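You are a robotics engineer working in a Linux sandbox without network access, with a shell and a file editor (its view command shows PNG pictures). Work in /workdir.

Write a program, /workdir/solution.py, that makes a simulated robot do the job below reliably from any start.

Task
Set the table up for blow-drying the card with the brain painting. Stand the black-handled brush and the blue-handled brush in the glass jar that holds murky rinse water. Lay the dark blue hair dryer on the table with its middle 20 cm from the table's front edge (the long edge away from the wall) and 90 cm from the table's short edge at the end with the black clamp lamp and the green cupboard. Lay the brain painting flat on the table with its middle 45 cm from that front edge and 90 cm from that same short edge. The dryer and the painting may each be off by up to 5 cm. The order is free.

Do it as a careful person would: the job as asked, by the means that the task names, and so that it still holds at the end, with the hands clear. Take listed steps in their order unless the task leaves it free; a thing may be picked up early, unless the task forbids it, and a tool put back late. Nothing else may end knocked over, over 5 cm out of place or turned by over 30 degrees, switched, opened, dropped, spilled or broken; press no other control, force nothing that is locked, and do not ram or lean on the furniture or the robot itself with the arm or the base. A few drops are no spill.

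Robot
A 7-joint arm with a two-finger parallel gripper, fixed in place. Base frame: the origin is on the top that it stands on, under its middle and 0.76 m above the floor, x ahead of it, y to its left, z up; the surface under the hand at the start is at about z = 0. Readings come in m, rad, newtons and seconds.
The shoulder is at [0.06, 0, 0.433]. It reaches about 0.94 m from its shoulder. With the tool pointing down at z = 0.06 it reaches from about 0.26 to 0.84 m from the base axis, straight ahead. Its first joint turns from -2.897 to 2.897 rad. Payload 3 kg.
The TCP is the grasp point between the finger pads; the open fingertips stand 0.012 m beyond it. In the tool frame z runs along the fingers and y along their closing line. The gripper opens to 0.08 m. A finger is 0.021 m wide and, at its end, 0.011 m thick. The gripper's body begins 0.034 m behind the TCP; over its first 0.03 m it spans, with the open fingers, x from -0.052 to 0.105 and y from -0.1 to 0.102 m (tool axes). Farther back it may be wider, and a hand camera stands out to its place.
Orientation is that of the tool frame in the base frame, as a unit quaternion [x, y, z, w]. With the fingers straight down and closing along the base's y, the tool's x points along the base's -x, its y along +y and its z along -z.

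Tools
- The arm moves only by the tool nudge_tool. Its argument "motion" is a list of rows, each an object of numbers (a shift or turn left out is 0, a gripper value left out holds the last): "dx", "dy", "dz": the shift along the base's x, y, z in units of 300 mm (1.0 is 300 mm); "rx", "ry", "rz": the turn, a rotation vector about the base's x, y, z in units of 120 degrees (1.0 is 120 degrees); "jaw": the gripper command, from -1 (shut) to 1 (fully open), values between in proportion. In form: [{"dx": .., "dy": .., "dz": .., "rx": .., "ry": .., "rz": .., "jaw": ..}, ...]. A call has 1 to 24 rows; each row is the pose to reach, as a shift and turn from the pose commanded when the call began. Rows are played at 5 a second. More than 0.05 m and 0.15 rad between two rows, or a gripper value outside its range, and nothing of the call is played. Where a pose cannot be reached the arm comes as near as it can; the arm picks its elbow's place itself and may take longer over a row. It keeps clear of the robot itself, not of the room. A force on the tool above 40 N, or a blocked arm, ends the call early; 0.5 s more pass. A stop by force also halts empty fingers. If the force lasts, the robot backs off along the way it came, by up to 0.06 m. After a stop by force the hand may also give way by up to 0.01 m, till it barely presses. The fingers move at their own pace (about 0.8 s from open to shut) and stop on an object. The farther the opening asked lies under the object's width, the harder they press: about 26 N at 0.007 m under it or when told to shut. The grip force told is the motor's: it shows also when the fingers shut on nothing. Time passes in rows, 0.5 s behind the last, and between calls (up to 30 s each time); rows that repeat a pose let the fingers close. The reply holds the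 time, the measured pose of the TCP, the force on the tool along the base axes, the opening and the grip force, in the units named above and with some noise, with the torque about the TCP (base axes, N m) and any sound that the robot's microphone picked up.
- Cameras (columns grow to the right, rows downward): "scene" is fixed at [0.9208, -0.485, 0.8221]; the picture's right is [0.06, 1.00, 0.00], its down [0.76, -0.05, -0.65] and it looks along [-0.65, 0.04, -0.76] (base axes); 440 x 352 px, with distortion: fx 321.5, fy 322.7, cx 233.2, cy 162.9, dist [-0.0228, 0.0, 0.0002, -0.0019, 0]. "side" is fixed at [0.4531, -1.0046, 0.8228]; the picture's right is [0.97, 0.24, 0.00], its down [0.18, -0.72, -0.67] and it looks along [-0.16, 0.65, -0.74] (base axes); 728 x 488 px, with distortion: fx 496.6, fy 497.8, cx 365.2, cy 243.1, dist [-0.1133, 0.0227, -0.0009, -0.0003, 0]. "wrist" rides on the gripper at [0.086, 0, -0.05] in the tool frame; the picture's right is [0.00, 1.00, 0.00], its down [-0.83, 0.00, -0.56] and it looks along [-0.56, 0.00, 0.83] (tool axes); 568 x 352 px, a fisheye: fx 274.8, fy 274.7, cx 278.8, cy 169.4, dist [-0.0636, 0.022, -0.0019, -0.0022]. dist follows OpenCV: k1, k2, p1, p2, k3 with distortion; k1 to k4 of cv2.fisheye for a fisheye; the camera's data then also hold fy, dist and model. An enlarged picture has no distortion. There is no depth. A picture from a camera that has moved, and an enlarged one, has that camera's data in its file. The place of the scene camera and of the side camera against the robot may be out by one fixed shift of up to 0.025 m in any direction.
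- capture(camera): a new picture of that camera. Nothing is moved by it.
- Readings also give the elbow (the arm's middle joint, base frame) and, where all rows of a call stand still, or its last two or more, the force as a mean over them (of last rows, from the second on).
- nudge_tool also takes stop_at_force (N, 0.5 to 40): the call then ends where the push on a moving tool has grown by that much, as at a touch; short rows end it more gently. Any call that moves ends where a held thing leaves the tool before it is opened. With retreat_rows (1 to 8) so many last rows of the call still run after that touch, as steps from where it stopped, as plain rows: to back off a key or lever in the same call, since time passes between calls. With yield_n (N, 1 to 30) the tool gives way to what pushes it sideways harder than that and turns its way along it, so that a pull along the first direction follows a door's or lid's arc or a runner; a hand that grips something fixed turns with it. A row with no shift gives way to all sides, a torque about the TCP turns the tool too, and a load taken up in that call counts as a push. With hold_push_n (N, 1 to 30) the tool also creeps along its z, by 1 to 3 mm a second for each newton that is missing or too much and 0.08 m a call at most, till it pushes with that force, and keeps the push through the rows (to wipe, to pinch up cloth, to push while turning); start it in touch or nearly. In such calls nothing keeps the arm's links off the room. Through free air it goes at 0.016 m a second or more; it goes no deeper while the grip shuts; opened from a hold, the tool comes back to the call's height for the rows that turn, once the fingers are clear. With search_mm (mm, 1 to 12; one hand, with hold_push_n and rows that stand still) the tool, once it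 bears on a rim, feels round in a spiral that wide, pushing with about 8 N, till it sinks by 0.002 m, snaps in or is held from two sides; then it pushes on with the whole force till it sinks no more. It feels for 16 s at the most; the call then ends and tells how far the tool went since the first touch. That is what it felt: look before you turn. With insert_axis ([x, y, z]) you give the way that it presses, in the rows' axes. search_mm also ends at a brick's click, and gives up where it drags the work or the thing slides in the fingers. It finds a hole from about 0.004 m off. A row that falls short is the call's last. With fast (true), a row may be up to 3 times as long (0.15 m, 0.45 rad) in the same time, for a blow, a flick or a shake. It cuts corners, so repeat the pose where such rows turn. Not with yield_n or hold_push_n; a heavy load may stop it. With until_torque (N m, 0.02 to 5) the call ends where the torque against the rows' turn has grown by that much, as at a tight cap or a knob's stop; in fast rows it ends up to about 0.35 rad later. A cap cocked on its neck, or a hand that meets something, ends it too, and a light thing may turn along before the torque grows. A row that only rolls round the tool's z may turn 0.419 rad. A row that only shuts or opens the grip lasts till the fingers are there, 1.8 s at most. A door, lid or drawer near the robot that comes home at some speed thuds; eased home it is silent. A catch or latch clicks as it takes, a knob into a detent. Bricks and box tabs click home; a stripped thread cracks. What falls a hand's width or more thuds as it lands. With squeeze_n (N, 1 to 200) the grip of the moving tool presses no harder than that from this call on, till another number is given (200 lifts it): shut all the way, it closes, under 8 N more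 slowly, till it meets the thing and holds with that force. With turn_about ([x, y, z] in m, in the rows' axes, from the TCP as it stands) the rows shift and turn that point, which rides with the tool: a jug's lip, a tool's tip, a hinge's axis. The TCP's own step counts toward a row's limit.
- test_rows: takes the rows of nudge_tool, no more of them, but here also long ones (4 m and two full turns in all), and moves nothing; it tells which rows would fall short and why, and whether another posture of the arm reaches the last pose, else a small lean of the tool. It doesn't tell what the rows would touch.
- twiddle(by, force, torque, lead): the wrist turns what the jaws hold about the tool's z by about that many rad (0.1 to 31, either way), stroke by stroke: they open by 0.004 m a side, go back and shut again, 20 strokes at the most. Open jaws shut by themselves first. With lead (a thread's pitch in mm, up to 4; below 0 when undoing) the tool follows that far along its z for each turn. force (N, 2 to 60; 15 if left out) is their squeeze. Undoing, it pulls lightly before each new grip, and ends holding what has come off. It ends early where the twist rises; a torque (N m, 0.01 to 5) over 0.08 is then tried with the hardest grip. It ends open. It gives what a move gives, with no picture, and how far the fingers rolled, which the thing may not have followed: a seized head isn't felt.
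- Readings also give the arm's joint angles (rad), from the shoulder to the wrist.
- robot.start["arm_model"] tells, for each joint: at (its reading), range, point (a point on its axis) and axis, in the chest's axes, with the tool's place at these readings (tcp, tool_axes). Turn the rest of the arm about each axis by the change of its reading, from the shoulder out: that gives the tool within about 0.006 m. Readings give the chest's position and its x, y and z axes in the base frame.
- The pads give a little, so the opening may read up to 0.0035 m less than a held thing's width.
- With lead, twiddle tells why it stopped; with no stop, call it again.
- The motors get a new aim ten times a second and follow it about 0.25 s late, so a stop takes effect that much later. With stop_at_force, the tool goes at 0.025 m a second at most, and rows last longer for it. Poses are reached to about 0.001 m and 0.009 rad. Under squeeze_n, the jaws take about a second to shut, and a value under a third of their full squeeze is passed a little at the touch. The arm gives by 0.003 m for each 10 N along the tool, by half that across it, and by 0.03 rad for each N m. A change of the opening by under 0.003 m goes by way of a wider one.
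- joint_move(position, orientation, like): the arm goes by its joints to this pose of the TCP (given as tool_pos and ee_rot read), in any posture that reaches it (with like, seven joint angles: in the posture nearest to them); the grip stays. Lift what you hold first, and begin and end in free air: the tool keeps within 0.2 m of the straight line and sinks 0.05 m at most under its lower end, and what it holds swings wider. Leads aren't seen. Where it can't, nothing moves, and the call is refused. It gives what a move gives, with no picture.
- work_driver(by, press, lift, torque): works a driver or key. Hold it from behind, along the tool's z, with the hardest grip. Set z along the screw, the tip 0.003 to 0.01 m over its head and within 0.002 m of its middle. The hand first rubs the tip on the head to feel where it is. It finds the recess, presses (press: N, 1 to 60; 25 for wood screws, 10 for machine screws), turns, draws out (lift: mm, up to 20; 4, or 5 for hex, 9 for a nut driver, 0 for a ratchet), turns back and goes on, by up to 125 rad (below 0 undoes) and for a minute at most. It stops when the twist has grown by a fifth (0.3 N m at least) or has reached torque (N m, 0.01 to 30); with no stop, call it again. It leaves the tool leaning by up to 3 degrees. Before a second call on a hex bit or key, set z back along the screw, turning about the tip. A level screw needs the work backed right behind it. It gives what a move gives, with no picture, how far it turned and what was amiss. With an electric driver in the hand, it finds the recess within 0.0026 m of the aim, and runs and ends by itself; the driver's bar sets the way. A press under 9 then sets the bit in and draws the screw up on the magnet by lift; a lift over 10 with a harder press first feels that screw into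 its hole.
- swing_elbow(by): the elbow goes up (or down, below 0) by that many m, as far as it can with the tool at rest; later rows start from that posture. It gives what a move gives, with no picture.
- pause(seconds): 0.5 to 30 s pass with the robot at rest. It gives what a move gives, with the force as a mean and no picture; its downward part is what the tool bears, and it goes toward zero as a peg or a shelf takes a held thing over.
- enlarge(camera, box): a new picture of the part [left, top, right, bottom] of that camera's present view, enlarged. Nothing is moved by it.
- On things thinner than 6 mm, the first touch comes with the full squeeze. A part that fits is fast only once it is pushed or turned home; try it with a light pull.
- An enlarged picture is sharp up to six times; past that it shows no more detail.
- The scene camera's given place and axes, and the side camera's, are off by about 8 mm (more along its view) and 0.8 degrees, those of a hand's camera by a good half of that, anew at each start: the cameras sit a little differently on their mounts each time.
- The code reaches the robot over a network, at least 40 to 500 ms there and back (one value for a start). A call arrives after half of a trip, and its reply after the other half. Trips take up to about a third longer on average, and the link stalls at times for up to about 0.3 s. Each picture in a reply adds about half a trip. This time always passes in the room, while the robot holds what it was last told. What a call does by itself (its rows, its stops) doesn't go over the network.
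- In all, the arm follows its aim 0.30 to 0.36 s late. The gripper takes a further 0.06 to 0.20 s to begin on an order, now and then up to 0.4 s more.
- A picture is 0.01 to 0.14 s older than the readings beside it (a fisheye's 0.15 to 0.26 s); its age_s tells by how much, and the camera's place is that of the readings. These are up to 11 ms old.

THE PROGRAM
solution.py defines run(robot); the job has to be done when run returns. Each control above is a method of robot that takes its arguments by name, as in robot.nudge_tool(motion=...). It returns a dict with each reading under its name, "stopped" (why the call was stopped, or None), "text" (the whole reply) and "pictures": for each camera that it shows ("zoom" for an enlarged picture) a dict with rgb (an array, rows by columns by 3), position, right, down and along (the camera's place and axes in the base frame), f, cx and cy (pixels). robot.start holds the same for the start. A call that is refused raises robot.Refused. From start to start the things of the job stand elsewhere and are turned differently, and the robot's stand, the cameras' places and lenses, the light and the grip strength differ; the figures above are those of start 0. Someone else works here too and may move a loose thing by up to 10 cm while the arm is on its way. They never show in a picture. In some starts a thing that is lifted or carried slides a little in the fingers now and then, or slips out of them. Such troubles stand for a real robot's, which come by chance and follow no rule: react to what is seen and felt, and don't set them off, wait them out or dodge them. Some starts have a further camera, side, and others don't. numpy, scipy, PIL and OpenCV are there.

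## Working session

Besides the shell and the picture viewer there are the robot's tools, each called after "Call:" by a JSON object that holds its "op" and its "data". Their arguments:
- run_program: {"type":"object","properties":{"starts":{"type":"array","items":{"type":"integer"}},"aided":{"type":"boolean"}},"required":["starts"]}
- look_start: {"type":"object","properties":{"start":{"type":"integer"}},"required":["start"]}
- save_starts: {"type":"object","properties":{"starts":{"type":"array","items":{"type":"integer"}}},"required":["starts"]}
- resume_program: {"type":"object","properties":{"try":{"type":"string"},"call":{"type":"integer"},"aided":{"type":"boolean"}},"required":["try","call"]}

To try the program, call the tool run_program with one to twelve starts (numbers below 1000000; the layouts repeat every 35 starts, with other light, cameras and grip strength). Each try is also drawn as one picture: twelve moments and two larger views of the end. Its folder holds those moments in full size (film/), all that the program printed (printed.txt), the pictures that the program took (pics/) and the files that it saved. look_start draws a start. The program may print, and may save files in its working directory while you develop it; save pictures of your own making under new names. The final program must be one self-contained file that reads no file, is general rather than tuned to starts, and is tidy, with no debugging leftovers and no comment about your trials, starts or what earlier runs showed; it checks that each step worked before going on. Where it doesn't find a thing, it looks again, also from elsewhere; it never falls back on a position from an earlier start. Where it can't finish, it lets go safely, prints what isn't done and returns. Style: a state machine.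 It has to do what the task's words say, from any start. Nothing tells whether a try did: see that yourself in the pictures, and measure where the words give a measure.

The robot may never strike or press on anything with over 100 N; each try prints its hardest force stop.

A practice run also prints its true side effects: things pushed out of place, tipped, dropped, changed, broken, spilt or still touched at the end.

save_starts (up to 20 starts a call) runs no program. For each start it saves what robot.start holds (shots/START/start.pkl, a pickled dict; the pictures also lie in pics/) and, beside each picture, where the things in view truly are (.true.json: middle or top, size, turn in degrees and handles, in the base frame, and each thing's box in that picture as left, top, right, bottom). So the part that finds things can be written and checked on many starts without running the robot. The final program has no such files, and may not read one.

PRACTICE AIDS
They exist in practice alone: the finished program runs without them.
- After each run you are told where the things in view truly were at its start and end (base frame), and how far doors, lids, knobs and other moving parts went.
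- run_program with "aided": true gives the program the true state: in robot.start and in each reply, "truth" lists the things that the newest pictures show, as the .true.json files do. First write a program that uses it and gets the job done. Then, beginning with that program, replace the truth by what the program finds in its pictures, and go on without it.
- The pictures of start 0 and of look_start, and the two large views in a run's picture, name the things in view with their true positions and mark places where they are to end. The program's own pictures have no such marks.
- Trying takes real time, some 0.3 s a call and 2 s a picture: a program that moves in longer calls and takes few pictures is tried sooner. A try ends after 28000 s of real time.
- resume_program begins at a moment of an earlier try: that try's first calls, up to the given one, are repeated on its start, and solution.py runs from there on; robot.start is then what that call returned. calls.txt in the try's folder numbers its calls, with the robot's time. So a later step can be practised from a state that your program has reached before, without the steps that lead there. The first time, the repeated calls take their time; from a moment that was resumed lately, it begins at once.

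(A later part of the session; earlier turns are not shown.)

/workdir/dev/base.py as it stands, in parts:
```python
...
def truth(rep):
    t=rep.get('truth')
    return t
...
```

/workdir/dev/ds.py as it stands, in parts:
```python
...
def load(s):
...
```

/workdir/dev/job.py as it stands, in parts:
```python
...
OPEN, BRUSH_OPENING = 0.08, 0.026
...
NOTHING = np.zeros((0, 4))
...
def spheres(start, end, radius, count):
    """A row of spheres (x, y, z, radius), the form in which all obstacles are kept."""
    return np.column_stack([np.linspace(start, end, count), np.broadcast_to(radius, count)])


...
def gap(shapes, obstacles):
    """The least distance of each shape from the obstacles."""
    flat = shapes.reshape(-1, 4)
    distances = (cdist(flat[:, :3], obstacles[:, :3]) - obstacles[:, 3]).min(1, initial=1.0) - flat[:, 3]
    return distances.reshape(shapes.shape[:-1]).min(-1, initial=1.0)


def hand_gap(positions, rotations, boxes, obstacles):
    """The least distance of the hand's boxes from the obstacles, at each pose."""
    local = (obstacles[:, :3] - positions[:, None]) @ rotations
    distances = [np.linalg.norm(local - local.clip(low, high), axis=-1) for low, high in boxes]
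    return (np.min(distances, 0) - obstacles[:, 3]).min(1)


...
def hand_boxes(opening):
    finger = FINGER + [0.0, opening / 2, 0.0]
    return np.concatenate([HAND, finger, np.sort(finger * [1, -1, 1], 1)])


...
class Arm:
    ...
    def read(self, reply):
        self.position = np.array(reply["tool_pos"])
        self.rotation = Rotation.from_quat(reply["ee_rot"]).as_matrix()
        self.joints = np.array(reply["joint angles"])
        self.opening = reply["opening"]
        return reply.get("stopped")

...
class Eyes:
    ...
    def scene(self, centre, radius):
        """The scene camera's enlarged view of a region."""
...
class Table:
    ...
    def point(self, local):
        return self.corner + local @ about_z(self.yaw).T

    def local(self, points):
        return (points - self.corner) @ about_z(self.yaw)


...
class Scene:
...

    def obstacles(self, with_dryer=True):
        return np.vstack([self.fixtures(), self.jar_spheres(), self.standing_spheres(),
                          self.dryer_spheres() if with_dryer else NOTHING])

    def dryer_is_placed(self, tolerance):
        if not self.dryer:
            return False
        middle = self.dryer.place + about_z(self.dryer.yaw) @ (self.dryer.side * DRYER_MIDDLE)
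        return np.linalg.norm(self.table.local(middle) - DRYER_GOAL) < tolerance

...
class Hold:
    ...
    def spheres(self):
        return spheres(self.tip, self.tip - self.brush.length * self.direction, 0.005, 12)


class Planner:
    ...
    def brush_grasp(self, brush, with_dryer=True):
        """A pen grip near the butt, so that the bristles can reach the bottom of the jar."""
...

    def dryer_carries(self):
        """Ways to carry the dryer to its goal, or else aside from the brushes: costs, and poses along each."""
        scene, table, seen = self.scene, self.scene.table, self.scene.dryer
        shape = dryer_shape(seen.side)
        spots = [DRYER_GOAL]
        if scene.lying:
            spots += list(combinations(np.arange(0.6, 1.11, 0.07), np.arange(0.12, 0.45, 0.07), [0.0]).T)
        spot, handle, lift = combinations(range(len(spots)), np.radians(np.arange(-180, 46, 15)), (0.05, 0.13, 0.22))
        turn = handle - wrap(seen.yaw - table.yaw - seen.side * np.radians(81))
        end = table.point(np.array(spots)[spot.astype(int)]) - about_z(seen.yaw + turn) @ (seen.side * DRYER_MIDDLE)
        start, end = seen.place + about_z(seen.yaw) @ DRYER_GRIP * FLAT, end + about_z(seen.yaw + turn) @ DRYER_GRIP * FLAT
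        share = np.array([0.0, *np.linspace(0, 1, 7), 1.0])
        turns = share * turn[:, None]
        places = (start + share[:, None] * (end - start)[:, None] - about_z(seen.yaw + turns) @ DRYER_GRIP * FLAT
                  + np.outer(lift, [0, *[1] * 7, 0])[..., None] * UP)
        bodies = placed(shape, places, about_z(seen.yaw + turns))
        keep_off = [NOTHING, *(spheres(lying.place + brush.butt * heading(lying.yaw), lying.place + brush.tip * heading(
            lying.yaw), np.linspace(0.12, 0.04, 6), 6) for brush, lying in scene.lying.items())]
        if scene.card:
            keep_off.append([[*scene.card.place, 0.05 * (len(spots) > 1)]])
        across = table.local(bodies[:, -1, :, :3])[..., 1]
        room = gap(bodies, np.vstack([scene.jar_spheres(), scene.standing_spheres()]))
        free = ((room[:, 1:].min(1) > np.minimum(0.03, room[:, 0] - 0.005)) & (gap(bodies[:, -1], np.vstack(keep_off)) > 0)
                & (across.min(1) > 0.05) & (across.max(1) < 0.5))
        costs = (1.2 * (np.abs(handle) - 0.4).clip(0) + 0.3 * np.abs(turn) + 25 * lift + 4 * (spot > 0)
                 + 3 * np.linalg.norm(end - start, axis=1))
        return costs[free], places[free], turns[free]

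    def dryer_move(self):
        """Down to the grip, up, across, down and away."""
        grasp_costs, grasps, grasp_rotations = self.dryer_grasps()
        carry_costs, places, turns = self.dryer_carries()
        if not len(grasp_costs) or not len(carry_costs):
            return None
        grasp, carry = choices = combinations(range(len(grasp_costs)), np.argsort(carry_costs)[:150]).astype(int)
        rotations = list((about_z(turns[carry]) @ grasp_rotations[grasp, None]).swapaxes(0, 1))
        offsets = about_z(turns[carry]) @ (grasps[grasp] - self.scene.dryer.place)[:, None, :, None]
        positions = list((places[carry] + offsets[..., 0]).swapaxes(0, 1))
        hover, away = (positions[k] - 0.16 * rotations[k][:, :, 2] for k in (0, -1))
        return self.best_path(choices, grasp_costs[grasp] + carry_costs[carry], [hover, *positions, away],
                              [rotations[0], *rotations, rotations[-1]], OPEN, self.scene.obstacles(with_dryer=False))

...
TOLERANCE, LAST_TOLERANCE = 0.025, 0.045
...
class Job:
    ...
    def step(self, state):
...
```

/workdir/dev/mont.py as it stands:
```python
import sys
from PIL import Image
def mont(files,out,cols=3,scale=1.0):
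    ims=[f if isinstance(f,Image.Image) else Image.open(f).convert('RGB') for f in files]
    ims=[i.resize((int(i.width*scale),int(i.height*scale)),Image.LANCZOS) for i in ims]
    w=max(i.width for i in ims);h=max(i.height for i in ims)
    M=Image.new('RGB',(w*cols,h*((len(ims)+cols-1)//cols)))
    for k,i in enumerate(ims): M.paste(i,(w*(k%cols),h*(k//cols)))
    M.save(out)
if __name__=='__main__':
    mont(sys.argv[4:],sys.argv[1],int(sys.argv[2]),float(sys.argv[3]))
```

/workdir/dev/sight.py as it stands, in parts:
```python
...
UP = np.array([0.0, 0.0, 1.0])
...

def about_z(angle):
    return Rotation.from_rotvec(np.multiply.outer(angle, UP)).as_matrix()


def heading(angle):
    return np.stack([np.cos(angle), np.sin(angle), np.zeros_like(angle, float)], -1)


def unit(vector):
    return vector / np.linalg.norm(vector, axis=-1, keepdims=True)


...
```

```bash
            if self.face(foot - back * along + inward * across, 0.42, front.yaw + np.radians([yaw, yaw + 20]), 0.3):
                views.append(self.eyes.wrist())
        short = find_edge(views, (foot - 0.25 * along + 0.1 * across, front.yaw - np.pi / 2, 0.09, 0.3), np.zeros(1))
        if not short:
            raise Failure("the table's short edge is not in sight")
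        self.scene.table = Table(foot + (short.place @ along) * along, front.yaw)
        error = camera_error([self.eyes.overview()], self.scene.table.point([0.7, 0.25, 0]), views)
        if error is not None:
            self.eyes.scene_error = error
        return State.SURVEY

    def survey(self):
        """Look the table over and find everything anew; repeated surveys look from other places."""
        scene, wide, close = self.scene, [], []
        for spot in SURVEY_SPOTS[self.idle_surveys % 2]:
            if self.face(scene.table.point([*spot, 0])):
                wide.append(self.eyes.wrist())
                close.append(self.eyes.wrist(zoom=True))
        area = (scene.table.point([0.78, 0.35, 0]), scene.table.yaw, 0.52, 0.37)
        scene.dryer, scene.card, scene.jar = (find(wide + close, area) for find in (find_dryer, find_card, find_jar))
        if scene.jar:
            self.inspect_jar()
        for view in close:
            view.hide(np.vstack([scene.dryer_spheres(), scene.standing_spheres()]))
        scene.clutter = Chart(area, 0.004, 0.002).paint(close, lacquer)
        found = {brush: find_brush(close, area, brush) for brush in BRUSHES if brush not in scene.standing}
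        scene.lying = {brush: seen for brush, seen in found.items() if seen}
        self.idle_surveys += 1
        return State.CHOOSE

    def choose(self):
        """The brushes come first, as the dryer might cover them; the card comes last, as the cord might drag it."""
        scene, planner = self.scene, self.planner
        self.choices += 1
        if not scene.remaining(TOLERANCE):
            return State.FINISH if self.idle_surveys else State.SURVEY
        if self.choices > MOST_CHOICES:
            return State.FINISH
        if not (scene.jar and scene.dryer) and self.idle_surveys < 2:
            return State.SURVEY
        for self.brush in scene.lying if scene.jar else ():
            self.path = planner.brush_grasp(self.brush)
            if self.path:
                return State.GRASP_BRUSH
        if len(scene.lying) + len(scene.standing) < len(BRUSHES) and self.idle_surveys < 2:
            return State.SURVEY
        in_the_way = scene.jar and any(planner.brush_grasp(brush, with_dryer=False) for brush in scene.lying)
        if scene.dryer and (in_the_way or not scene.dryer_is_placed(TOLERANCE)):
            self.path = planner.dryer_move()
            if self.path:
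                return State.GRASP_DRYER
        if scene.card and not scene.card_is_placed(TOLERANCE):
            self.path = planner.card_slide()
            if self.path:
                return State.SLIDE_CARD
        return State.SURVEY if self.idle_surveys < MOST_IDLE_SURVEYS else State.FINISH

    def grasp_brush(self):
        arm, brush, path, seen = self.arm, self.brush, self.path, self.scene.lying[self.brush]
        if not self.hover(seen, lambda views, area: find_brush(views, area, brush), 0.01):
            return State.CHOOSE
        self.idle_surveys = 0
        arm.grip(BRUSH_OPENING)
        arm.move(path.positions[0], path.rotations[0])
        arm.feel(path.positions[-1], 4, 0.003)
        arm.grip(0.0)
        if not 0.0015 < arm.opening < 0.009:
            raise Failure(f"the fingers have not closed on the {brush.name}")
        _, _, skew, reach = path.choice
        direction = heading(seen.yaw + skew)
        tip = seen.place + (brush.butt + reach) * heading(seen.yaw) + (brush.length - reach) * direction + 0.004 * UP
        self.hold = Hold(brush, (tip - arm.position) @ arm.rotation, direction @ arm.rotation)
        del self.scene.lying[brush]
        arm.move(path.positions[0], step=0.02)
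        return State.STAND_BRUSH

    def measure_hold(self, view):
        """How the brush really lies in the plane between the fingers; None if the view does not show it."""
        arm, hold = self.arm, self.hold
        direction, normal = arm.rotation @ hold.direction, arm.rotation[:, 1]
        normal = normal * np.sign(normal @ (view.place - arm.position))
        axes = np.column_stack([direction, np.cross(normal, direction), normal])
        origin = arm.position - 0.004 * normal
        seen = find_brush([view.reframed(origin, axes)], (np.array([0.05, 0.0, 0.0]), 0.0, 0.2, 0.13), hold.brush)
        if not seen:
            return None
        tip = axes @ (seen.place + hold.brush.tip * heading(seen.yaw))
        return Hold(hold.brush, tip @ arm.rotation, axes @ heading(seen.yaw) @ arm.rotation)

    def watch_jar(self):
        """Check with the scene camera that the jar and the held brush are as planned; note it where they are not."""
        jar = self.scene.jar
        view = self.eyes.scene(jar.place + (self.arm.position[2] / 2) * UP, 0.2)
        hold, seen = self.measure_hold(view), find_jar([view], (jar.place, 0.0, 0.16, 0.16))
        slid = bool(hold) and np.linalg.norm(hold.tip - self.hold.tip) > 0.007
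        moved = bool(seen) and np.linalg.norm(seen.place - jar.place) > 0.007
        if slid:
            self.hold = hold
        if moved:
            self.scene.standing = {brush: tuple(end + seen.place - jar.place for end in ends)
                                   for brush, ends in self.scene.standing.items()}
            self.scene.jar = seen
        return not (slid or moved)

    def stand_brush(self):
        arm, brush = self.arm, self.brush
        for _ in range(4):
            path = self.planner.insertion(self.hold, self.eyes.overview().place, CIRCLE)
            self.travel(path)
            if self.watch_jar():
                break
        else:
            raise Failure(f"the {brush.name} cannot be lined up with the jar")
        arm.feel(path.positions[2], 3, 0.02)
        self.watch_jar()
        arm.grip(BRUSH_OPENING)
        self.hold = None
        arm.move(path.positions[3], step=0.015)
        arm.move(arm.position + 0.05 * UP)
        arm.grip(OPEN)
        self.inspect_jar()
        if brush not in self.scene.standing:
            raise Failure(f"the {brush.name} is not seen standing in the jar")
        return State.CHOOSE

    def grasp_dryer(self):
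        arm, path, goal = self.arm, self.path, self.path.positions[2:].copy()
        if not self.hover(self.scene.dryer, find_dryer, 0.012):
            return State.CHOOSE
        self.idle_surveys = 0
        arm.move(path.positions[0], path.rotations[0])
        arm.feel(path.positions[1], 5, 0.008)
        arm.grip(0.0)
        if not 0.05 < arm.opening < 0.07:
            raise Failure("the fingers have not closed on the dryer's waist")
        self.carrying_dryer = True
        arm.move(path.positions[2], step=0.012)
        return State.LAY_DRYER

    def lay_dryer(self):
        arm, path = self.arm, self.path
        for position, rotation in zip(path.positions[4:-2:2], path.rotations[4:-2:2]):
            arm.move(position, rotation, step=0.02)
        self.set_dryer_down()
        arm.move(path.positions[-1])
        self.scene.dryer = self.look_for(find_dryer, arm.position * FLAT)
        if not self.scene.dryer:
            raise Failure("the dryer is not seen where it was laid")
        return State.CHOOSE

    def set_dryer_down(self):
        self.arm.feel(self.arm.position * FLAT + (self.path.positions[1, 2] - 0.003) * UP, 7, 0.04)
        self.arm.grip(OPEN)
        self.carrying_dryer = False

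    def slide_card(self):
        arm, path, goal = self.arm, self.path, self.scene.table.point(CARD_GOAL)
        if not self.hover(self.scene.card, find_card, 0.012, symmetry=4):
            return State.CHOOSE
        self.idle_surveys = 0
        arm.move(path.positions[0], path.rotations[0])
        arm.feel(path.positions[1] + 0.008 * UP, 4, 0.004)
        arm.play(path.positions[1] - 0.005 * UP, arm.rotation, 0.003, stop_at_force=3)
        arm.move(goal + arm.position[2] * UP, step=0.008, hold_push_n=5)
        arm.move(arm.position + 0.14 * UP)
        self.scene.card = find_card([self.eyes.wrist()], (goal, 0.0, 0.24, 0.24))
        if not self.scene.card_is_placed(TOLERANCE):
            raise Failure("the card has not come along to its place")
        return State.CHOOSE

    def let_go(self):
        """Set down what the hand holds, and lift the open hand clear."""
        arm = self.arm
        try:
            if self.carrying_dryer and arm.opening > 0.02:
                self.set_dryer_down()
            elif self.hold and arm.opening > 0.0015:
                self.travel(self.path)
                arm.feel(self.path.positions[-1], 4, 0.02)
        finally:
            self.hold, self.carrying_dryer = None, False
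            arm.grip(BRUSH_OPENING if arm.opening < BRUSH_OPENING + 0.005 else OPEN)
            if arm.position[2] < 0.2:
                arm.play(arm.position - 0.08 * arm.rotation[:, 2], arm.rotation, 0.015)
                arm.play(arm.position * FLAT + 0.26 * UP, arm.rotation, 0.02)
            arm.grip(OPEN)

    def recover(self):
        self.let_go()
        if self.failures >= MOST_FAILURES:
            return State.FINISH
        return State.SURVEY if self.scene.table else State.FIND_TABLE

    def step(self, state):
        try:
            return getattr(self, state.name.lower())()
        except (Failure, self.robot.Refused) as failure:
            print(f"{state.name}: {failure}")
            self.failures += 1
            self.planner.variety = min(0.4 * self.failures, 1.5)
            return State.RECOVER if self.failures <= MOST_FAILURES + 1 else State.FINISH


def run(robot):
    job = Job(robot)
    state = State.FIND_TABLE
    while state is not State.FINISH:
        state = job.step(state)
    remaining = job.scene.remaining(LAST_TOLERANCE)
    print("Not done: " + "; ".join(remaining) if remaining else "Done.")
E
python3 - <<'E'
s=open('/workdir/dev/sight.py').read()
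s=s.replace('''    def reframe(self, origin, axes):
        """Express the camera's pose in another frame."""
        self.place, self.axes = (self.place - origin) @ axes, self.axes @ axes
''','''    def reframed(self, origin, axes):
        """The same view with the camera's pose given in another frame."""
        view = copy.copy(self)
        view.place, view.axes = (self.place - origin) @ axes, self.axes @ axes
        return view
''').replace("import itertools\n","import copy\nimport itertools\n")
open('/workdir/dev/sight.py','w').write(s)
E
cat > dev/p1.py <<'E'
# planner on true layouts
import sys; sys.path.insert(0,'/workdir/dev')
from job import *
import vis,time,types
np.set_printoptions(precision=2,suppress=True,linewidth=200)
NAMES={'round brush':BRUSHES[0],'flat brush':BRUSHES[1]}
def true_scene(T,table):
    sc=Scene(); sc.table=table
    c=lambda n:np.array(T[n]['centre'])*FLAT
    sc.jar=Sighting(c('rinse water jar'),0,1)
    y=np.radians(T['hair dryer']['yaw']); sc.dryer=Sighting(c('hair dryer')+about_z(y)@[0,0.071,0],y,1)
    k=np.array(T['brain painting']['corners']); sc.card=Sighting(c('brain painting'),np.arctan2(*(k[1]-k[0])[1::-1]),1)
    for n,b in NAMES.items():
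        y=np.radians(T[n]['yaw']); sc.lying[b]=Sighting(c(n)-(b.tip+b.butt)/2*heading(y),y,1)
    sc.clutter=Chart((table.corner,0,.01,.01),0,0.002)
    return sc
def setup(s):
    st=vis.start(s); o,a,u,v=vis.frame(s)
    sc=true_scene(vis.things(s),Table(np.array([*o,0]),a))
    arm=Arm(types.SimpleNamespace(start=st))
    return st,sc,Planner(Kinematics(st),arm,sc)
def simulate(s,st,sc,P):
    out=[]; t=time.time(); cam=np.array(st['pictures']['scene']['position'])
    for it in range(6):
        for b in list(sc.lying):
            p=P.brush_grasp(b)
            if p: break
        else: p=None
        if p:
            seen=sc.lying.pop(b); _,_,skew,reach=p.choice; d=heading(seen.yaw+skew)
            tip=seen.place+(b.butt+reach)*heading(seen.yaw)+(b.length-reach)*d+0.004*UP
            h=Hold(b,(tip-p.positions[-1])@p.rotations[-1],d@p.rotations[-1])
            P.arm.joints=p.joints
            q=P.insertion(h,cam,CIRCLE)
            out.append('%s f%d t%d s%d e%d'%(b.name[:4],p.choice[0],round(np.degrees(p.choice[1])),round(np.degrees(skew)),reach*1000))
            if q is None: out.append('NOINS'); continue
            try: r=len(P.route(q.joints,h.spheres()))
            except Failure: r='NOROUTE'
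            out.append('b%d l%d d%d r%s;'%(np.degrees(abs(wrap(q.choice[0]-np.arctan2(*(cam-sc.jar.place)[1::-1])))),round(np.degrees(q.choice[1])),q.choice[3]*1000,r))
            e=-heading(q.choice[0]); f=sc.jar.place-0.031*e+0.008*UP
            sc.standing[b]=(f,f+b.length*unit(0.062*e+0.097*UP)); P.arm.joints=q.joints
            continue
        way=any(P.brush_grasp(b,False) for b in sc.lying)
        if way or not sc.dryer_is_placed(0.02):
            p=P.dryer_move()
            if not p: out.append('NODRYER'); break
            R=p.rotations[-1]@p.rotations[0].T; turn=np.arctan2(R[1,0],R[0,0])
            sc.dryer=Sighting((p.positions[-2]-R@(p.positions[1]-sc.dryer.place))*FLAT,sc.dryer.yaw+turn,1)
            out.append('%s h%d t%d lean%d up%d;'%('dry' if sc.dryer_is_placed(.01) else 'PARK',round(np.degrees(wrap(sc.dryer.yaw-sc.table.yaw))-81),np.degrees(turn),np.degrees(np.arccos(-p.rotations[0][2,2])),round(100*(p.positions[2,2]-p.positions[1,2]))))
            continue
        break
    if sc.lying: out.append('LEFT')
    out.append('card' if P.card_slide() else 'NOCARD')
    return ' '.join(out)+' %.0fs'%(time.time()-t)
if __name__=='__main__':
    for s in map(int,sys.argv[1:]) if sys.argv[1:] else range(35):
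        print(s,simulate(s,*setup(s)),flush=True)
E
python3 dev/p1.py
```

```text
Traceback (most recent call last):
  File "/workdir/dev/p1.py", line 57, in <module>
    print(s,simulate(s,*setup(s)),flush=True)
            ~~~~~~~~^^^^^^^^^^^^^
  File "/workdir/dev/p1.py", line 45, in simulate
    p=P.dryer_move()
  File "/workdir/dev/job.py", line 461, in dryer_move
    carry_costs, places, turns = self.dryer_carries()
                                 ~~~~~~~~~~~~~~~~~~^^
  File "/workdir/dev/job.py", line 443, in dryer_carries
    places = (start + share[:, None] * (end - start)[:, None] - about_z(seen.yaw + turns) @ DRYER_GRIP * FLAT
                                                                ~~~~~~~^^^^^^^^^^^^^^^^^^
  File "/workdir/dev/sight.py", line 20, in about_z
    return Rotation.from_rotvec(np.multiply.outer(angle, UP)).as_matrix()
           ~~~~~~~~~~~~~~~~~~~~^^^^^^^^^^^^^^^^^^^^^^^^^^^^^^
  File "scipy/spatial/transform/_rotation.pyx", line 1280, in scipy.spatial.transform._rotation.Rotation.from_rotvec
ValueError: Expected `rot_vec` to have shape (3,) or (N, 3), got (48, 9, 3)
```

```bash
cd /workdir; python3 - <<'E'
s=open('dev/sight.py').read()
s=s.replace('''    return Rotation.from_rotvec(np.multiply.outer(angle, UP)).as_matrix()
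''','''    ahead = heading(angle)
    return np.stack([ahead, np.cross(UP, ahead), np.broadcast_to(UP, ahead.shape)], -1)
''')
a=s.index('def about_z'); b=s.index('def heading'); c=s.index('def unit')
s=s[:a]+s[b:c]+s[a:b]+s[c:]
open('dev/sight.py','w').write(s)
E
time python3 dev/p1.py
```

```text
0 blue f1 t10 s0 e35 b102 l15 d18 r7; blac f0 t20 s15 e35 b102 l15 d18 r7; dry h15 t-15 lean15 up5; card 5s
1 blue f0 t20 s0 e35 b78 l15 d18 r7; blac f1 t20 s0 e35 b78 l15 d18 r7; dry h15 t-81 lean15 up5; card 5s
2 blue f1 t10 s0 e35 b82 l15 d18 r7; blac f1 t0 s0 e35 b82 l15 d18 r7; dry h-15 t63 lean0 up5; card 4s
3 blue f0 t0 s0 e35 b130 l15 d18 r7; blac f1 t20 s0 e35 b130 l15 d18 r7; dry h-45 t121 lean23 up5; card 6s
4 blue f0 t20 s0 e35 b80 l15 d18 r3; blac f0 t20 s0 e35 b80 l15 d18 r7; dry h15 t-133 lean11 up5; card 4s
5 blac f1 t20 s0 e35 b91 l15 d18 r7; PARK h0 t-140 lean11 up5; PARK h0 t0 lean15 up5; PARK h0 t0 lean15 up5; PARK h0 t0 lean15 up5; PARK h0 t0 lean15 up5; LEFT NOCARD 18s
6 blue f1 t20 s0 e35 b131 l15 d18 r7; blac f0 t20 s0 e35 b78 l15 d18 r7; dry h0 t-11 lean15 up5; card 3s
7 blue f0 t20 s0 e35 b84 l15 d18 r3; blac f1 t20 s0 e35 b80 l15 d18 r7; dry h15 t1 lean28 up5; card 3s
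8 blue f0 t10 s0 e70 b89 l15 d35 r7; blac f0 t20 s0 e35 b89 l15 d18 r3; dry h0 t2 lean15 up5; card 4s
9 blue f0 t10 s0 e35 b96 l15 d18 r7; blac f0 t20 s0 e35 b96 l15 d18 r7; dry h15 t-48 lean15 up5; card 3s
10 blue f0 t20 s0 e35 b83 l15 d18 r7; blac f1 t20 s0 e35 b83 l15 d18 r7; dry h-15 t151 lean7 up5; card 3s
11 blue f0 t20 s0 e35 b79 l15 d18 r3; blac f0 t20 s0 e35 b79 l15 d18 r7; dry h-15 t145 lean8 up5; card 3s
12 blue f0 t20 s0 e35 b81 l15 d18 r5; blac f0 t20 s0 e35 b81 l15 d18 r7; dry h-15 t47 lean14 up5; card 3s
13 blue f0 t20 s0 e35 b76 l15 d18 r7; blac f0 t20 s0 e35 b76 l15 d18 r2; dry h15 t-72 lean15 up5; card 5s
14 blue f0 t20 s0 e45 b79 l15 d18 r3; blac f0 t10 s0 e70 b94 l15 d18 r7; dry h15 t-78 lean0 up5; card 3s
15 blue f1 t20 s0 e35 b127 l15 d18 r7; blac f0 t0 s0 e35 b142 l15 d18 r7; dry h15 t-45 lean8 up5; card 4s
16 blue f0 t10 s0 e35 b97 l15 d18 r7; blac f1 t20 s0 e35 b82 l15 d18 r7; dry h15 t-4 lean15 up5; card 5s
17 blue f1 t20 s0 e35 b75 l15 d18 r7; blac f0 t20 s0 e35 b75 l15 d18 r7; dry h15 t3 lean28 up5; card 3s
18 blue f0 t20 s0 e35 b121 l15 d18 r7; blac f1 t20 s0 e35 b121 l15 d18 r7; dry h-15 t58 lean15 up5; card 4s
19 blue f1 t20 s0 e35 b80 l15 d18 r7; blac f0 t20 s0 e35 b80 l15 d18 r5; dry h-15 t151 lean14 up5; card 4s
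20 blue f0 t20 s0 e35 b88 l15 d18 r7; blac f0 t20 s0 e35 b88 l15 d18 r7; dry h15 t8 lean34 up5; card 4s
21 blue f1 t10 s0 e35 b82 l15 d18 r7; blac f0 t20 s0 e35 b82 l15 d18 r5; dry h-15 t73 lean0 up5; card 4s
22 blue f1 t20 s30 e70 b86 l15 d35 r7; blac f0 t20 s0 e35 b86 l15 d18 r7; dry h0 t2 lean15 up5; card 4s
23 blue f0 t20 s15 e25 b76 l15 d18 r7; blac f0 t20 s0 e35 b76 l15 d18 r7; dry h-75 t96 lean34 up5; card 6s
24 blue f0 t20 s0 e45 b96 l15 d18 r2; blac f1 t20 s0 e35 b81 l15 d18 r7; dry h-60 t114 lean23 up5; card 5s
25 blue f0 t20 s0 e35 b127 l15 d18 r7; blac f1 t20 s0 e35 b127 l15 d18 r7; dry h15 t-80 lean0 up5; card 4s
26 blue f1 t20 s0 e35 b83 l15 d18 r3; blac f0 t20 s0 e35 b83 l15 d18 r7; dry h-15 t32 lean15 up5; card 4s
27 blue f0 t10 s0 e45 b130 l15 d18 r5; blac f1 t20 s0 e35 b130 l15 d18 r7; dry h15 t-76 lean0 up5; card 3s
28 blue f0 t20 s0 e35 b89 l15 d18 r7; blac f1 t20 s0 e35 b75 l15 d18 r7; dry h15 t-71 lean7 up5; card 4s
29 blue f0 t20 s0 e35 b86 l15 d18 r7; blac f0 t10 s0 e35 b86 l15 d18 r7; dry h-15 t69 lean15 up5; card 4s
30 blac f0 t20 s0 e35 b122 l15 d18 r7; PARK h0 t-11 lean15 up5; PARK h0 t0 lean15 up5; PARK h0 t0 lean15 up5; PARK h0 t0 lean15 up5; PARK h0 t0 lean15 up5; LEFT NOCARD 19s
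31 blue f0 t20 s-30 e70 b84 l15 d35 r2; blac f1 t20 s0 e35 b80 l15 d18 r7; dry h-15 t58 lean15 up5; card 5s
32 blue f0 t20 s0 e35 b87 l15 d18 r7; blac f0 t20 s0 e35 b87 l15 d18 r3; dry h15 t-12 lean15 up5; card 5s
33 blue f1 t10 s0 e35 b76 l15 d18 r5; blac f0 t10 s0 e35 b76 l15 d18 r2; dry h15 t-33 lean14 up5; card 5s
34 blue f0 t20 s0 e35 b75 l15 d18 r3; blac f1 t20 s0 e35 b75 l15 d18 r7; dry h0 t-9 lean15 up5; card 5s
real	2m54.635s
user	2m46.063s
sys	0m5.931s
```

```bash
cd /workdir; python3 - <<'E'
s=open('dev/job.py').read()
s=s.replace('''    local = (obstacles[:, :3] - positions[:, None]) @ rotations
    distances = [np.linalg.norm(local - local.clip(low, high), axis=-1) for low, high in boxes]
    return (np.min(distances, 0) - obstacles[:, 3]).min(1)''','''    local = (obstacles[..., :3] - positions[..., None, :]) @ rotations
    distances = [np.linalg.norm(local - local.clip(low, high), axis=-1) for low, high in boxes]
    return (np.min(distances, 0) - obstacles[..., 3]).min(-1)''')
s=s.replace('''    def dryer_carries(self):
        """Ways to carry the dryer to its goal, or else aside from the brushes: costs, and poses along each."""''','''    def dryer_carries(self, hindered):
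        """Ways to carry the dryer to its goal, or else aside from the grasps it hinders: costs, and poses along each."""''')
s=s.replace('''        if scene.lying:
            spots +=''','''        if hindered:
            spots +=''')
s=s.replace('''        keep_off = [NOTHING, *(spheres(lying.place + brush.butt * heading(lying.yaw), lying.place + brush.tip * heading(
            lying.yaw), np.linspace(0.12, 0.04, 6), 6) for brush, lying in scene.lying.items())]
        if scene.card:
            keep_off.append([[*scene.card.place, 0.05 * (len(spots) > 1)]])
''','')
s=s.replace('''        free = ((room[:, 1:].min(1) > np.minimum(0.03, room[:, 0] - 0.005)) & (gap(bodies[:, -1], np.vstack(keep_off)) > 0)
                & (across.min(1) > 0.05) & (across.max(1) < 0.5))
''','''        free = (room[:, 1:].min(1) > np.minimum(0.03, room[:, 0] - 0.005)) & (across.min(1) > 0.05) & (across.max(1) < 0.5)
        free &= gap(bodies[:, -1], scene.flat_spheres()) > 0
        for grasp in hindered:
            free &= hand_gap(grasp.positions[-1], grasp.rotations[-1], hand_boxes(OPEN), bodies[:, -1]) > 0.04
''')
s=s.replace('''    def dryer_move(self):''','''    def dryer_move(self, hindered):''').replace("self.dryer_carries()","self.dryer_carries(hindered)")
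s=s.replace('''    def obstacles(self, with_dryer=True):''','''    def flat_spheres(self):
        """The room around the card and the lying brushes."""
        rows = [spheres(*(seen.place + end * heading(seen.yaw) for end in (brush.butt, brush.tip)), 0.04, 8)
                for brush, seen in self.lying.items()]
        return np.vstack([[*self.card.place, 0.07] if self.card else NOTHING, *rows])

    def obstacles(self, with_dryer=True):''')
s=s.replace('''        in_the_way = scene.jar and any(planner.brush_grasp(brush, with_dryer=False) for brush in scene.lying)
        if scene.dryer and (in_the_way or not scene.dryer_is_placed(TOLERANCE)):
            self.path = planner.dryer_move()
''','''        hindered = list(filter(None, (planner.brush_grasp(brush, with_dryer=False) for brush in scene.lying if scene.jar)))
        if scene.dryer and (hindered or not scene.dryer_is_placed(TOLERANCE)):
            self.path = planner.dryer_move(hindered)
''')
open('dev/job.py','w').write(s)
s=open('dev/p1.py').read()
s=s.replace("way=any(P.brush_grasp(b,False) for b in sc.lying)","way=list(filter(None,(P.brush_grasp(b,False) for b in sc.lying)))").replace("P.dryer_move()","P.dryer_move(way)")
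open('dev/p1.py','w').write(s)
E
python3 dev/p1.py 5 30
cat > dev/harness.py <<'E'
"""development only: records replies, logs states and truth"""
import pickle, time, numpy as np, cv2, traceback
class Rec:
    def __init__(s,robot):
        s._r=robot; s.start=robot.start; s.Refused=robot.Refused; s.calls=[]; s.tag=''; s.truth={}; s.clock=0
        s.note(robot.start)
    def note(s,rep):
        for t in rep.get('truth') or []: s.truth[t['name']]=t
        s.clock=rep.get('clock',s.clock)
    def __getattr__(s,name):
        f=getattr(s._r,name)
        def call(**kw):
            try: rep=f(**kw)
            except s.Refused as e:
                s.calls.append(dict(name=name,kw=kw,refused=str(e),tag=s.tag)); raise
            s.note(rep); r=dict(rep)
            r['pictures']={k:dict(p,rgb=cv2.imencode('.png',p['rgb'])[1]) for k,p in (rep.get('pictures') or {}).items()}
            s.calls.append(dict(name=name,kw=kw,rep=r,tag=s.tag))
            if rep.get('stopped'): s.log('   stop:',name,rep['stopped'],rep.get('tool_pos'),rep.get('force'))
            if name=='nudge_tool' and 'jaw' in kw['motion'][0]: s.log('   grip %.2f -> %.4f'%(kw['motion'][0]['jaw'],rep['opening']))
            return rep
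        return call
    def log(s,*a): print('[%3d %5.0f]'%(len(s.calls),s.clock),*a,file=s.file,flush=True)
class Replay:
    class Refused(Exception): pass
    class End(BaseException): pass
    def __init__(s,path):
        d=pickle.load(open(path,'rb')); s.start=d['start']; s._calls=d['calls']; s.i=0
    def __getattr__(s,name):
        def call(**kw):
            if s.i>=len(s._calls) or s._calls[s.i]['name']!=name: raise s.End(s.i,name)
            c=s._calls[s.i]; s.i+=1
            if 'refused' in c: raise s.Refused(c['refused'])
            return decode(c['rep'])
        return call
def decode(rep):
    return dict(rep,pictures={k:dict(p,rgb=cv2.imdecode(p['rgb'],1)) for k,p in rep['pictures'].items()})
def wrap(G,logname='log.txt',save=True):
    inner=G['run']
    def run(robot):
        np.set_printoptions(precision=3,suppress=True,linewidth=170)
        rec=Rec(robot); rec.file=open(logname,'w'); jobs=[]; t0=time.time()
        fits=[]; bf=G['best_fit']
        def best_fit(*a):
            r=bf(*a); fits.append(r[1]); return r
        G['best_fit']=best_fit
        names={'blue-handled brush':'round brush','black-handled brush':'flat brush'}
        def hook(name):
            f=G[name]
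            def g(views,area,*a):
                fits.clear(); t=time.time(); r=f(views,area,*a); err=''
                T=rec.truth; hd=G['heading']
                if r is not None and name in('find_jar','find_card'):
                    t_=T.get({'find_jar':'rinse water jar','find_card':'brain painting'}[name])
                    if t_: err=(r.place-t_['centre'])[:2]*1000
                if r is not None and name=='find_dryer' and 'hair dryer' in T:
                    t_=T['hair dryer']; err=np.append((r.place+G['about_z'](r.yaw)@[0,-0.071*r.side,0]-t_['centre'])[:2]*1000,np.degrees(G['wrap'](r.yaw-np.radians(t_['yaw']))))
                if r is not None and name=='find_brush' and names[a[0].name] in T and jobs[0].hold is None:
                    b=a[0]; t_=T[names[b.name]]; err=np.append((r.place+(b.tip+b.butt)/2*hd(r.yaw)-t_['centre'])[:2]*1000,np.degrees(G['wrap'](r.yaw-np.radians(t_['yaw']))))
                if r is not None and name=='find_standing' and names[a[0].name] in T:
                    err=((r[0]+r[1])/2-T[names[a[0].name]]['centre'])*1000
                if not isinstance(err,str): err='err '+str(np.round(err).astype(int))
                rec.log('  ',name,a[0].name[:5] if a and hasattr(a[0],'name') else '',len(views),'score %.2f'%max(fits,default=0),'NONE' if r is None else '',err,'%.1fs'%(time.time()-t))
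                return r
            G[name]=g
        for n in('find_jar','find_card','find_dryer','find_brush','find_standing','find_edge'): hook(n)
        Job=G['Job']; step=Job.step
        def logged(job,state):
            if not jobs: jobs.append(job)
            rec.tag=state.name; rec.log(state.name,job.brush.name if 'BRUSH' in state.name else '',job.path.choice if job.path is not None and state.name[:4] in('GRAS','SLID') else '')
            r=step(job,state)
            if state.name=='FIND_TABLE' and job.scene.table and 'work table front strip' in rec.truth:
                st=rec.truth['work table front strip']; y=np.radians(st['yaw']); R=G['about_z'](y)
                rec.log('   table err',np.round((job.scene.table.point(np.array([.9,.3,0]))-(st['top']+R@[.1,.175,0]))@R*1000)[:2],'yaw %.2f'%np.degrees(job.scene.table.yaw-y))
            return r
        Job.step=logged
        if hasattr(Job,'measure_hold'):
            mh=Job.measure_hold
            def measure(job,view):
                r=mh(job,view); h=job.hold; t=rec.truth.get(names[h.brush.name]); a=job.arm
                mid=lambda h:(h.tip-h.brush.length/2*h.direction)
                rec.log('   hold: seen-believed tip',None if r is None else np.round((r.tip-h.tip)*1000),'true-believed mid',None if not t else np.round(((t['centre']-a.position)@a.rotation-mid(h))*1000),'true-seen',None if not t or r is None else np.round(((t['centre']-a.position)@a.rotation-mid(r))*1000),'open %.4f'%a.opening)
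                return r
            Job.measure_hold=measure
        pr=print
        def both(*a,**k): pr(*a,**k); rec.log('PRINT',*a)
        G['print']=both
        try: inner(rec)
        except Exception:
            rec.log(traceback.format_exc()); raise
        finally:
            rec.log('END real %.0fs'%(time.time()-t0))
            if save: pickle.dump(dict(start=rec.start,calls=rec.calls),open('rec.pkl','wb'))
    return run
E
cat > dev/build.py <<'E'
import sys
src=open('/workdir/dev/sight.py').read().rstrip()+'\n\n\n'+open('/workdir/dev/job.py').read().split('# BEGIN\n')[1]
if '--dev' in sys.argv:
    src+='\n\nimport sys; sys.path.insert(0,"/workdir/dev"); import harness; run=harness.wrap(globals())\n'
open('/workdir/solution.py','w').write(src)
E
python3 dev/build.py --dev; wc -l solution.py
```

```text
5 blac f1 t20 s0 e35 b91 l15 d18 r7; NODRYER LEFT NOCARD 3s
30 blac f0 t20 s0 e35 b122 l15 d18 r7; dry h0 t-11 lean15 up5; LEFT card 6s
1255 solution.py
```

Call:
{"op": "run_program", "data": {"starts": [0], "aided": true}}

```text
start 0: the program ran to its end; ended at 390 s after 233 calls; force stops 0; side effects: none; picture: runs/010_start0/film.png
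truly, at the start (base frame, m): flat brush middle [0.368, -0.552, 0.004], turned -45.0 degrees; rinse water jar middle [0.14, -0.453, 0.053], turned -116.0 degrees; round brush middle [0.255, -0.674, 0.004], turned 161.0 degrees; hair dryer middle [0.492, -0.438, 0.046], turned 66.0 degrees; work table front strip top [0.265, -0.654, 0.0], turned -45.0 degrees; brain painting middle [0.553, -0.32, 0.001]; paint-stained table middle top [0.438, -0.368, 0.0], turned -45.0 degrees
truly, at the end (base frame, m): flat brush middle [0.371, -0.548, 0.004], turned -41.0 degrees; rinse water jar middle [0.14, -0.453, 0.053], turned -116.0 degrees; round brush middle [0.147, -0.435, 0.082], turned -108.0 degrees; hair dryer middle [0.395, -0.672, 0.042], turned 52.0 degrees; work table front strip top [0.265, -0.654, 0.0], turned -45.0 degrees; brain painting middle [0.563, -0.498, 0.001]; paint-stained table middle top [0.438, -0.368, 0.0], turned -45.0 degrees; dryer filter lid middle [0.407, -0.541, 0.057], turned to -0.0 degrees (shut 0.0, open 110.0)
truly, parts that move: cool shot button slides from 0 (shut) to 4 (open) mm: -0 at the start, -0 to -0 on the way, -0 at the end; dryer speed switch slides from 0 (shut) to 16 (open) mm: -0 at the start, -0 to -0 on the way, -0 at the end; dryer filter lid turns from 0 (shut) to 110 (open) degrees: -0 at the start, -0 to -0 on the way, -0 at the end; dryer heat switch slides from 0 (shut) to 16 (open) mm: 16 at the start, 16 to 16 on the way, 16 at the end; black lamp head turns from -25 (shut) to 40 (open) degrees: -0 at the start, -0 to -0 on the way, -0 at the end; white lamp head turns from -25 (shut) to 40 (open) degrees: -0 at the start, -0 to -0 on the way, -0 at the end
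GRASP_BRUSH: the fingers have not closed on the black-handled brush
Done.
```

```bash
cd /workdir; cat runs/010_start0/log.txt; ls runs/010_start0/pics | head -80 | tr '\n' ' '
```

```text
[  0     0] FIND_TABLE  
[ 19    24]    find_edge  5 score 0.79   2.1s
[ 27    37]    find_edge  7 score 0.73   0.4s
[ 27    37]    table err [-0. -1.] yaw -0.22
[ 27    37] SURVEY  
[ 61    83]    find_dryer  10 score 0.55  err [-4 -6  0] 0.8s
[ 61    83]    find_card  10 score 0.82  err [2 3] 0.9s
[ 61    83]    find_jar  10 score 0.77  err [-2  0] 1.6s
[ 69    97]    find_jar  2 score 0.74  err [0 0] 0.1s
[ 69    97]    find_standing blue- 2 score 0.00 NONE  0.8s
[ 69    97]    find_standing black 2 score 0.30 NONE  0.8s
[ 69    97]    find_brush blue- 5 score 0.91  err [1 0 0] 3.9s
[ 69    97]    find_brush black 5 score 0.65  err [-3  2  0] 3.9s
[ 69    97] CHOOSE  
[ 69    97] GRASP_BRUSH blue-handled brush [1.    0.175 0.    0.035]
[ 73   114]    find_brush blue- 1 score 0.75  err [ 3 -2  0] 0.6s
[ 74   117]    grip -0.35 -> 0.0256
[ 77   126]    grip -1.00 -> 0.0047
[ 78   129] STAND_BRUSH blue-handled brush 
[ 88   142]    find_brush blue- 1 score 0.24 NONE  0.3s
[ 88   142]    hold: seen-believed tip None true-believed mid [ 2. -0.  1.] true-seen None open 0.0047
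[ 88   142]    find_jar  1 score 0.11 NONE  0.1s
[ 91   150]    find_brush blue- 1 score 0.17 NONE  0.4s
[ 91   150]    hold: seen-believed tip None true-believed mid [ 3. -0.  0.] true-seen None open 0.0047
[ 91   150]    find_jar  1 score 0.21 NONE  0.1s
[ 92   152]    grip -0.35 -> 0.0255
[ 95   159]    grip 1.00 -> 0.0799
[105   172]    find_jar  2 score 0.63  err [-2  1] 0.1s
[105   172]    find_standing blue- 2 score 0.95  err [-6 -5 -1] 0.8s
[105   172]    find_standing black 2 score 0.57  err [-218  122   94] 0.8s
[105   172] CHOOSE  
[105   172] GRASP_BRUSH black-handled brush [0.    0.349 0.262 0.025]
[108   178]    find_brush black 1 score 0.58  err [-2  1  0] 0.6s
[109   181]    grip -0.35 -> 0.0262
[112   191]    grip -1.00 -> 0.0000
[112   191] PRINT GRASP_BRUSH: the fingers have not closed on the black-handled brush
[112   191] RECOVER  
[113   193]    grip -0.35 -> 0.0259
[116   201]    grip 1.00 -> 0.0801
[116   201] SURVEY  
[152   247]    find_dryer  10 score 0.56  err [-6 -7  0] 1.0s
[152   247]    find_card  10 score 0.81  err [2 4] 0.8s
[152   247]    find_jar  10 score 0.76  err [-1  0] 1.6s
[161   264]    find_jar  2 score 0.57  err [-1  0] 0.1s
[161   264]    find_standing blue- 2 score 0.92  err [ 5 10  7] 0.8s
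[161   264]    find_standing black 2 score 0.55  err [-221  119   95] 0.8s
[161   264] CHOOSE  
[161   264] GRASP_DRYER  [ 0 39]
[165   272]    find_dryer  1 score 0.60  err [-132   58    0] 0.4s
[168   284]    grip -1.00 -> 0.0617
[169   286] LAY_DRYER  
[174   298]    grip 1.00 -> 0.0793
[181   307]    find_dryer  2 score 0.71  err [ 0  3 -1] 0.3s
[181   307] CHOOSE  
[181   307] SLIDE_CARD  [5.498 0.   ]
[185   313]    find_card  1 score 0.76  err [2 2] 0.5s
[188   324]    stop: nudge_tool stopped in row 6: the force on the tool changed by as much as was asked; the commanded pose now lies on the row's line, as far along as the tool got [0.5548, -0.3174, 0.0132] [0.9, -0.2, 0.5]
[193   334]    find_card  1 score 0.81  err [1 2] 0.3s
[193   334] CHOOSE  
[193   334] SURVEY  
[225   375]    find_dryer  10 score 0.63  err [ 1  3 -2] 0.7s
[225   375]    find_card  10 score 0.88  err [-2  0] 0.6s
[225   375]    find_jar  10 score 0.73  err [-1  0] 1.4s
[233   390]    find_jar  2 score 0.59  err [-1  0] 0.1s
[233   390]    find_standing blue- 2 score 0.91  err [1 4 4] 0.8s
[233   390]    find_standing black 2 score 0.48  err [-225  113   92] 0.6s
[233   390] CHOOSE  
[233   390] PRINT Done.
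[233   390] END real 331s
000_scene.json 000_scene.png 000_side.json 000_side.png 000_wrist.json 000_wrist.png 005_wrist.json 005_wrist.png 009_wrist.json 009_wrist.png 016_wrist.json 016_wrist.png 019_wrist.json 019_wrist.png 023_wrist.json 023_wrist.png 028_wrist.json 028_wrist.png 033_wrist.json 033_wrist.png 038_wrist.json 038_wrist.png 040_zoom.json 040_zoom.png 044_wrist.json 044_wrist.png 046_zoom.json 046_zoom.png 056_wrist.json 056_wrist.png 059_zoom.json 059_zoom.png 064_wrist.json 064_wrist.png 066_zoom.json 066_zoom.png 072_wrist.json 072_wrist.png 074_zoom.json 074_zoom.png 079_zoom.json 079_zoom.png 084_zoom.json 084_zoom.png 089_wrist.json 089_wrist.png 108_zoom.json 108_zoom.png 112_zoom.json 112_zoom.png 123_zoom.json 123_zoom.png 128_zoom.json 128_zoom.png 132_wrist.json 132_wrist.png 146_wrist.json 146_wrist.png 148_zoom.json 148_zoom.png 153_wrist.json 153_wrist.png 155_zoom.json 155_zoom.png 164_wrist.json 164_wrist.png 166_zoom.json 166_zoom.png 170_wrist.json 170_wrist.png 172_zoom.json 172_zoom.png 179_wrist.json 179_wrist.png 181_zoom.json 181_zoom.png 186_zoom.json 186_zoom.png 191_zoom.json 191_zoom.png 
```

```bash
cd /workdir/runs/010_start0/pics; python3 ../../../dev/mont.py /workdir/tmp/a.png 3 0.9 108_zoom.png 112_zoom.png 123_zoom.png 128_zoom.png 079_zoom.png 132_wrist.png; python3 -c "
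import json;print(json.load(open('108_zoom.json')))"; sed -n 105,118p ../calls.txt | cut -c1-200
```

```text
{'position': [0.9208, -0.485, 0.8221], 'right': [0.0628, 0.998, 0.0], 'down': [0.7594, -0.0478, -0.6489], 'along': [-0.6476, 0.0408, -0.7609], 'f': 901.1, 'cx': 246.8, 'cy': 319.5, 'age_s': 0.107}
105 172.6 s enlarge
106 177.2 s joint_move
107 178.5 s pause
108 178.7 s capture
109 181.3 s nudge_tool
110 182.7 s nudge_tool
111 189.1 s nudge_tool
112 191.0 s nudge_tool
113 193.2 s nudge_tool
114 195.7 s nudge_tool
115 198.7 s nudge_tool
116 200.8 s nudge_tool
117 203.1 s joint_move
118 205.0 s joint_move
```

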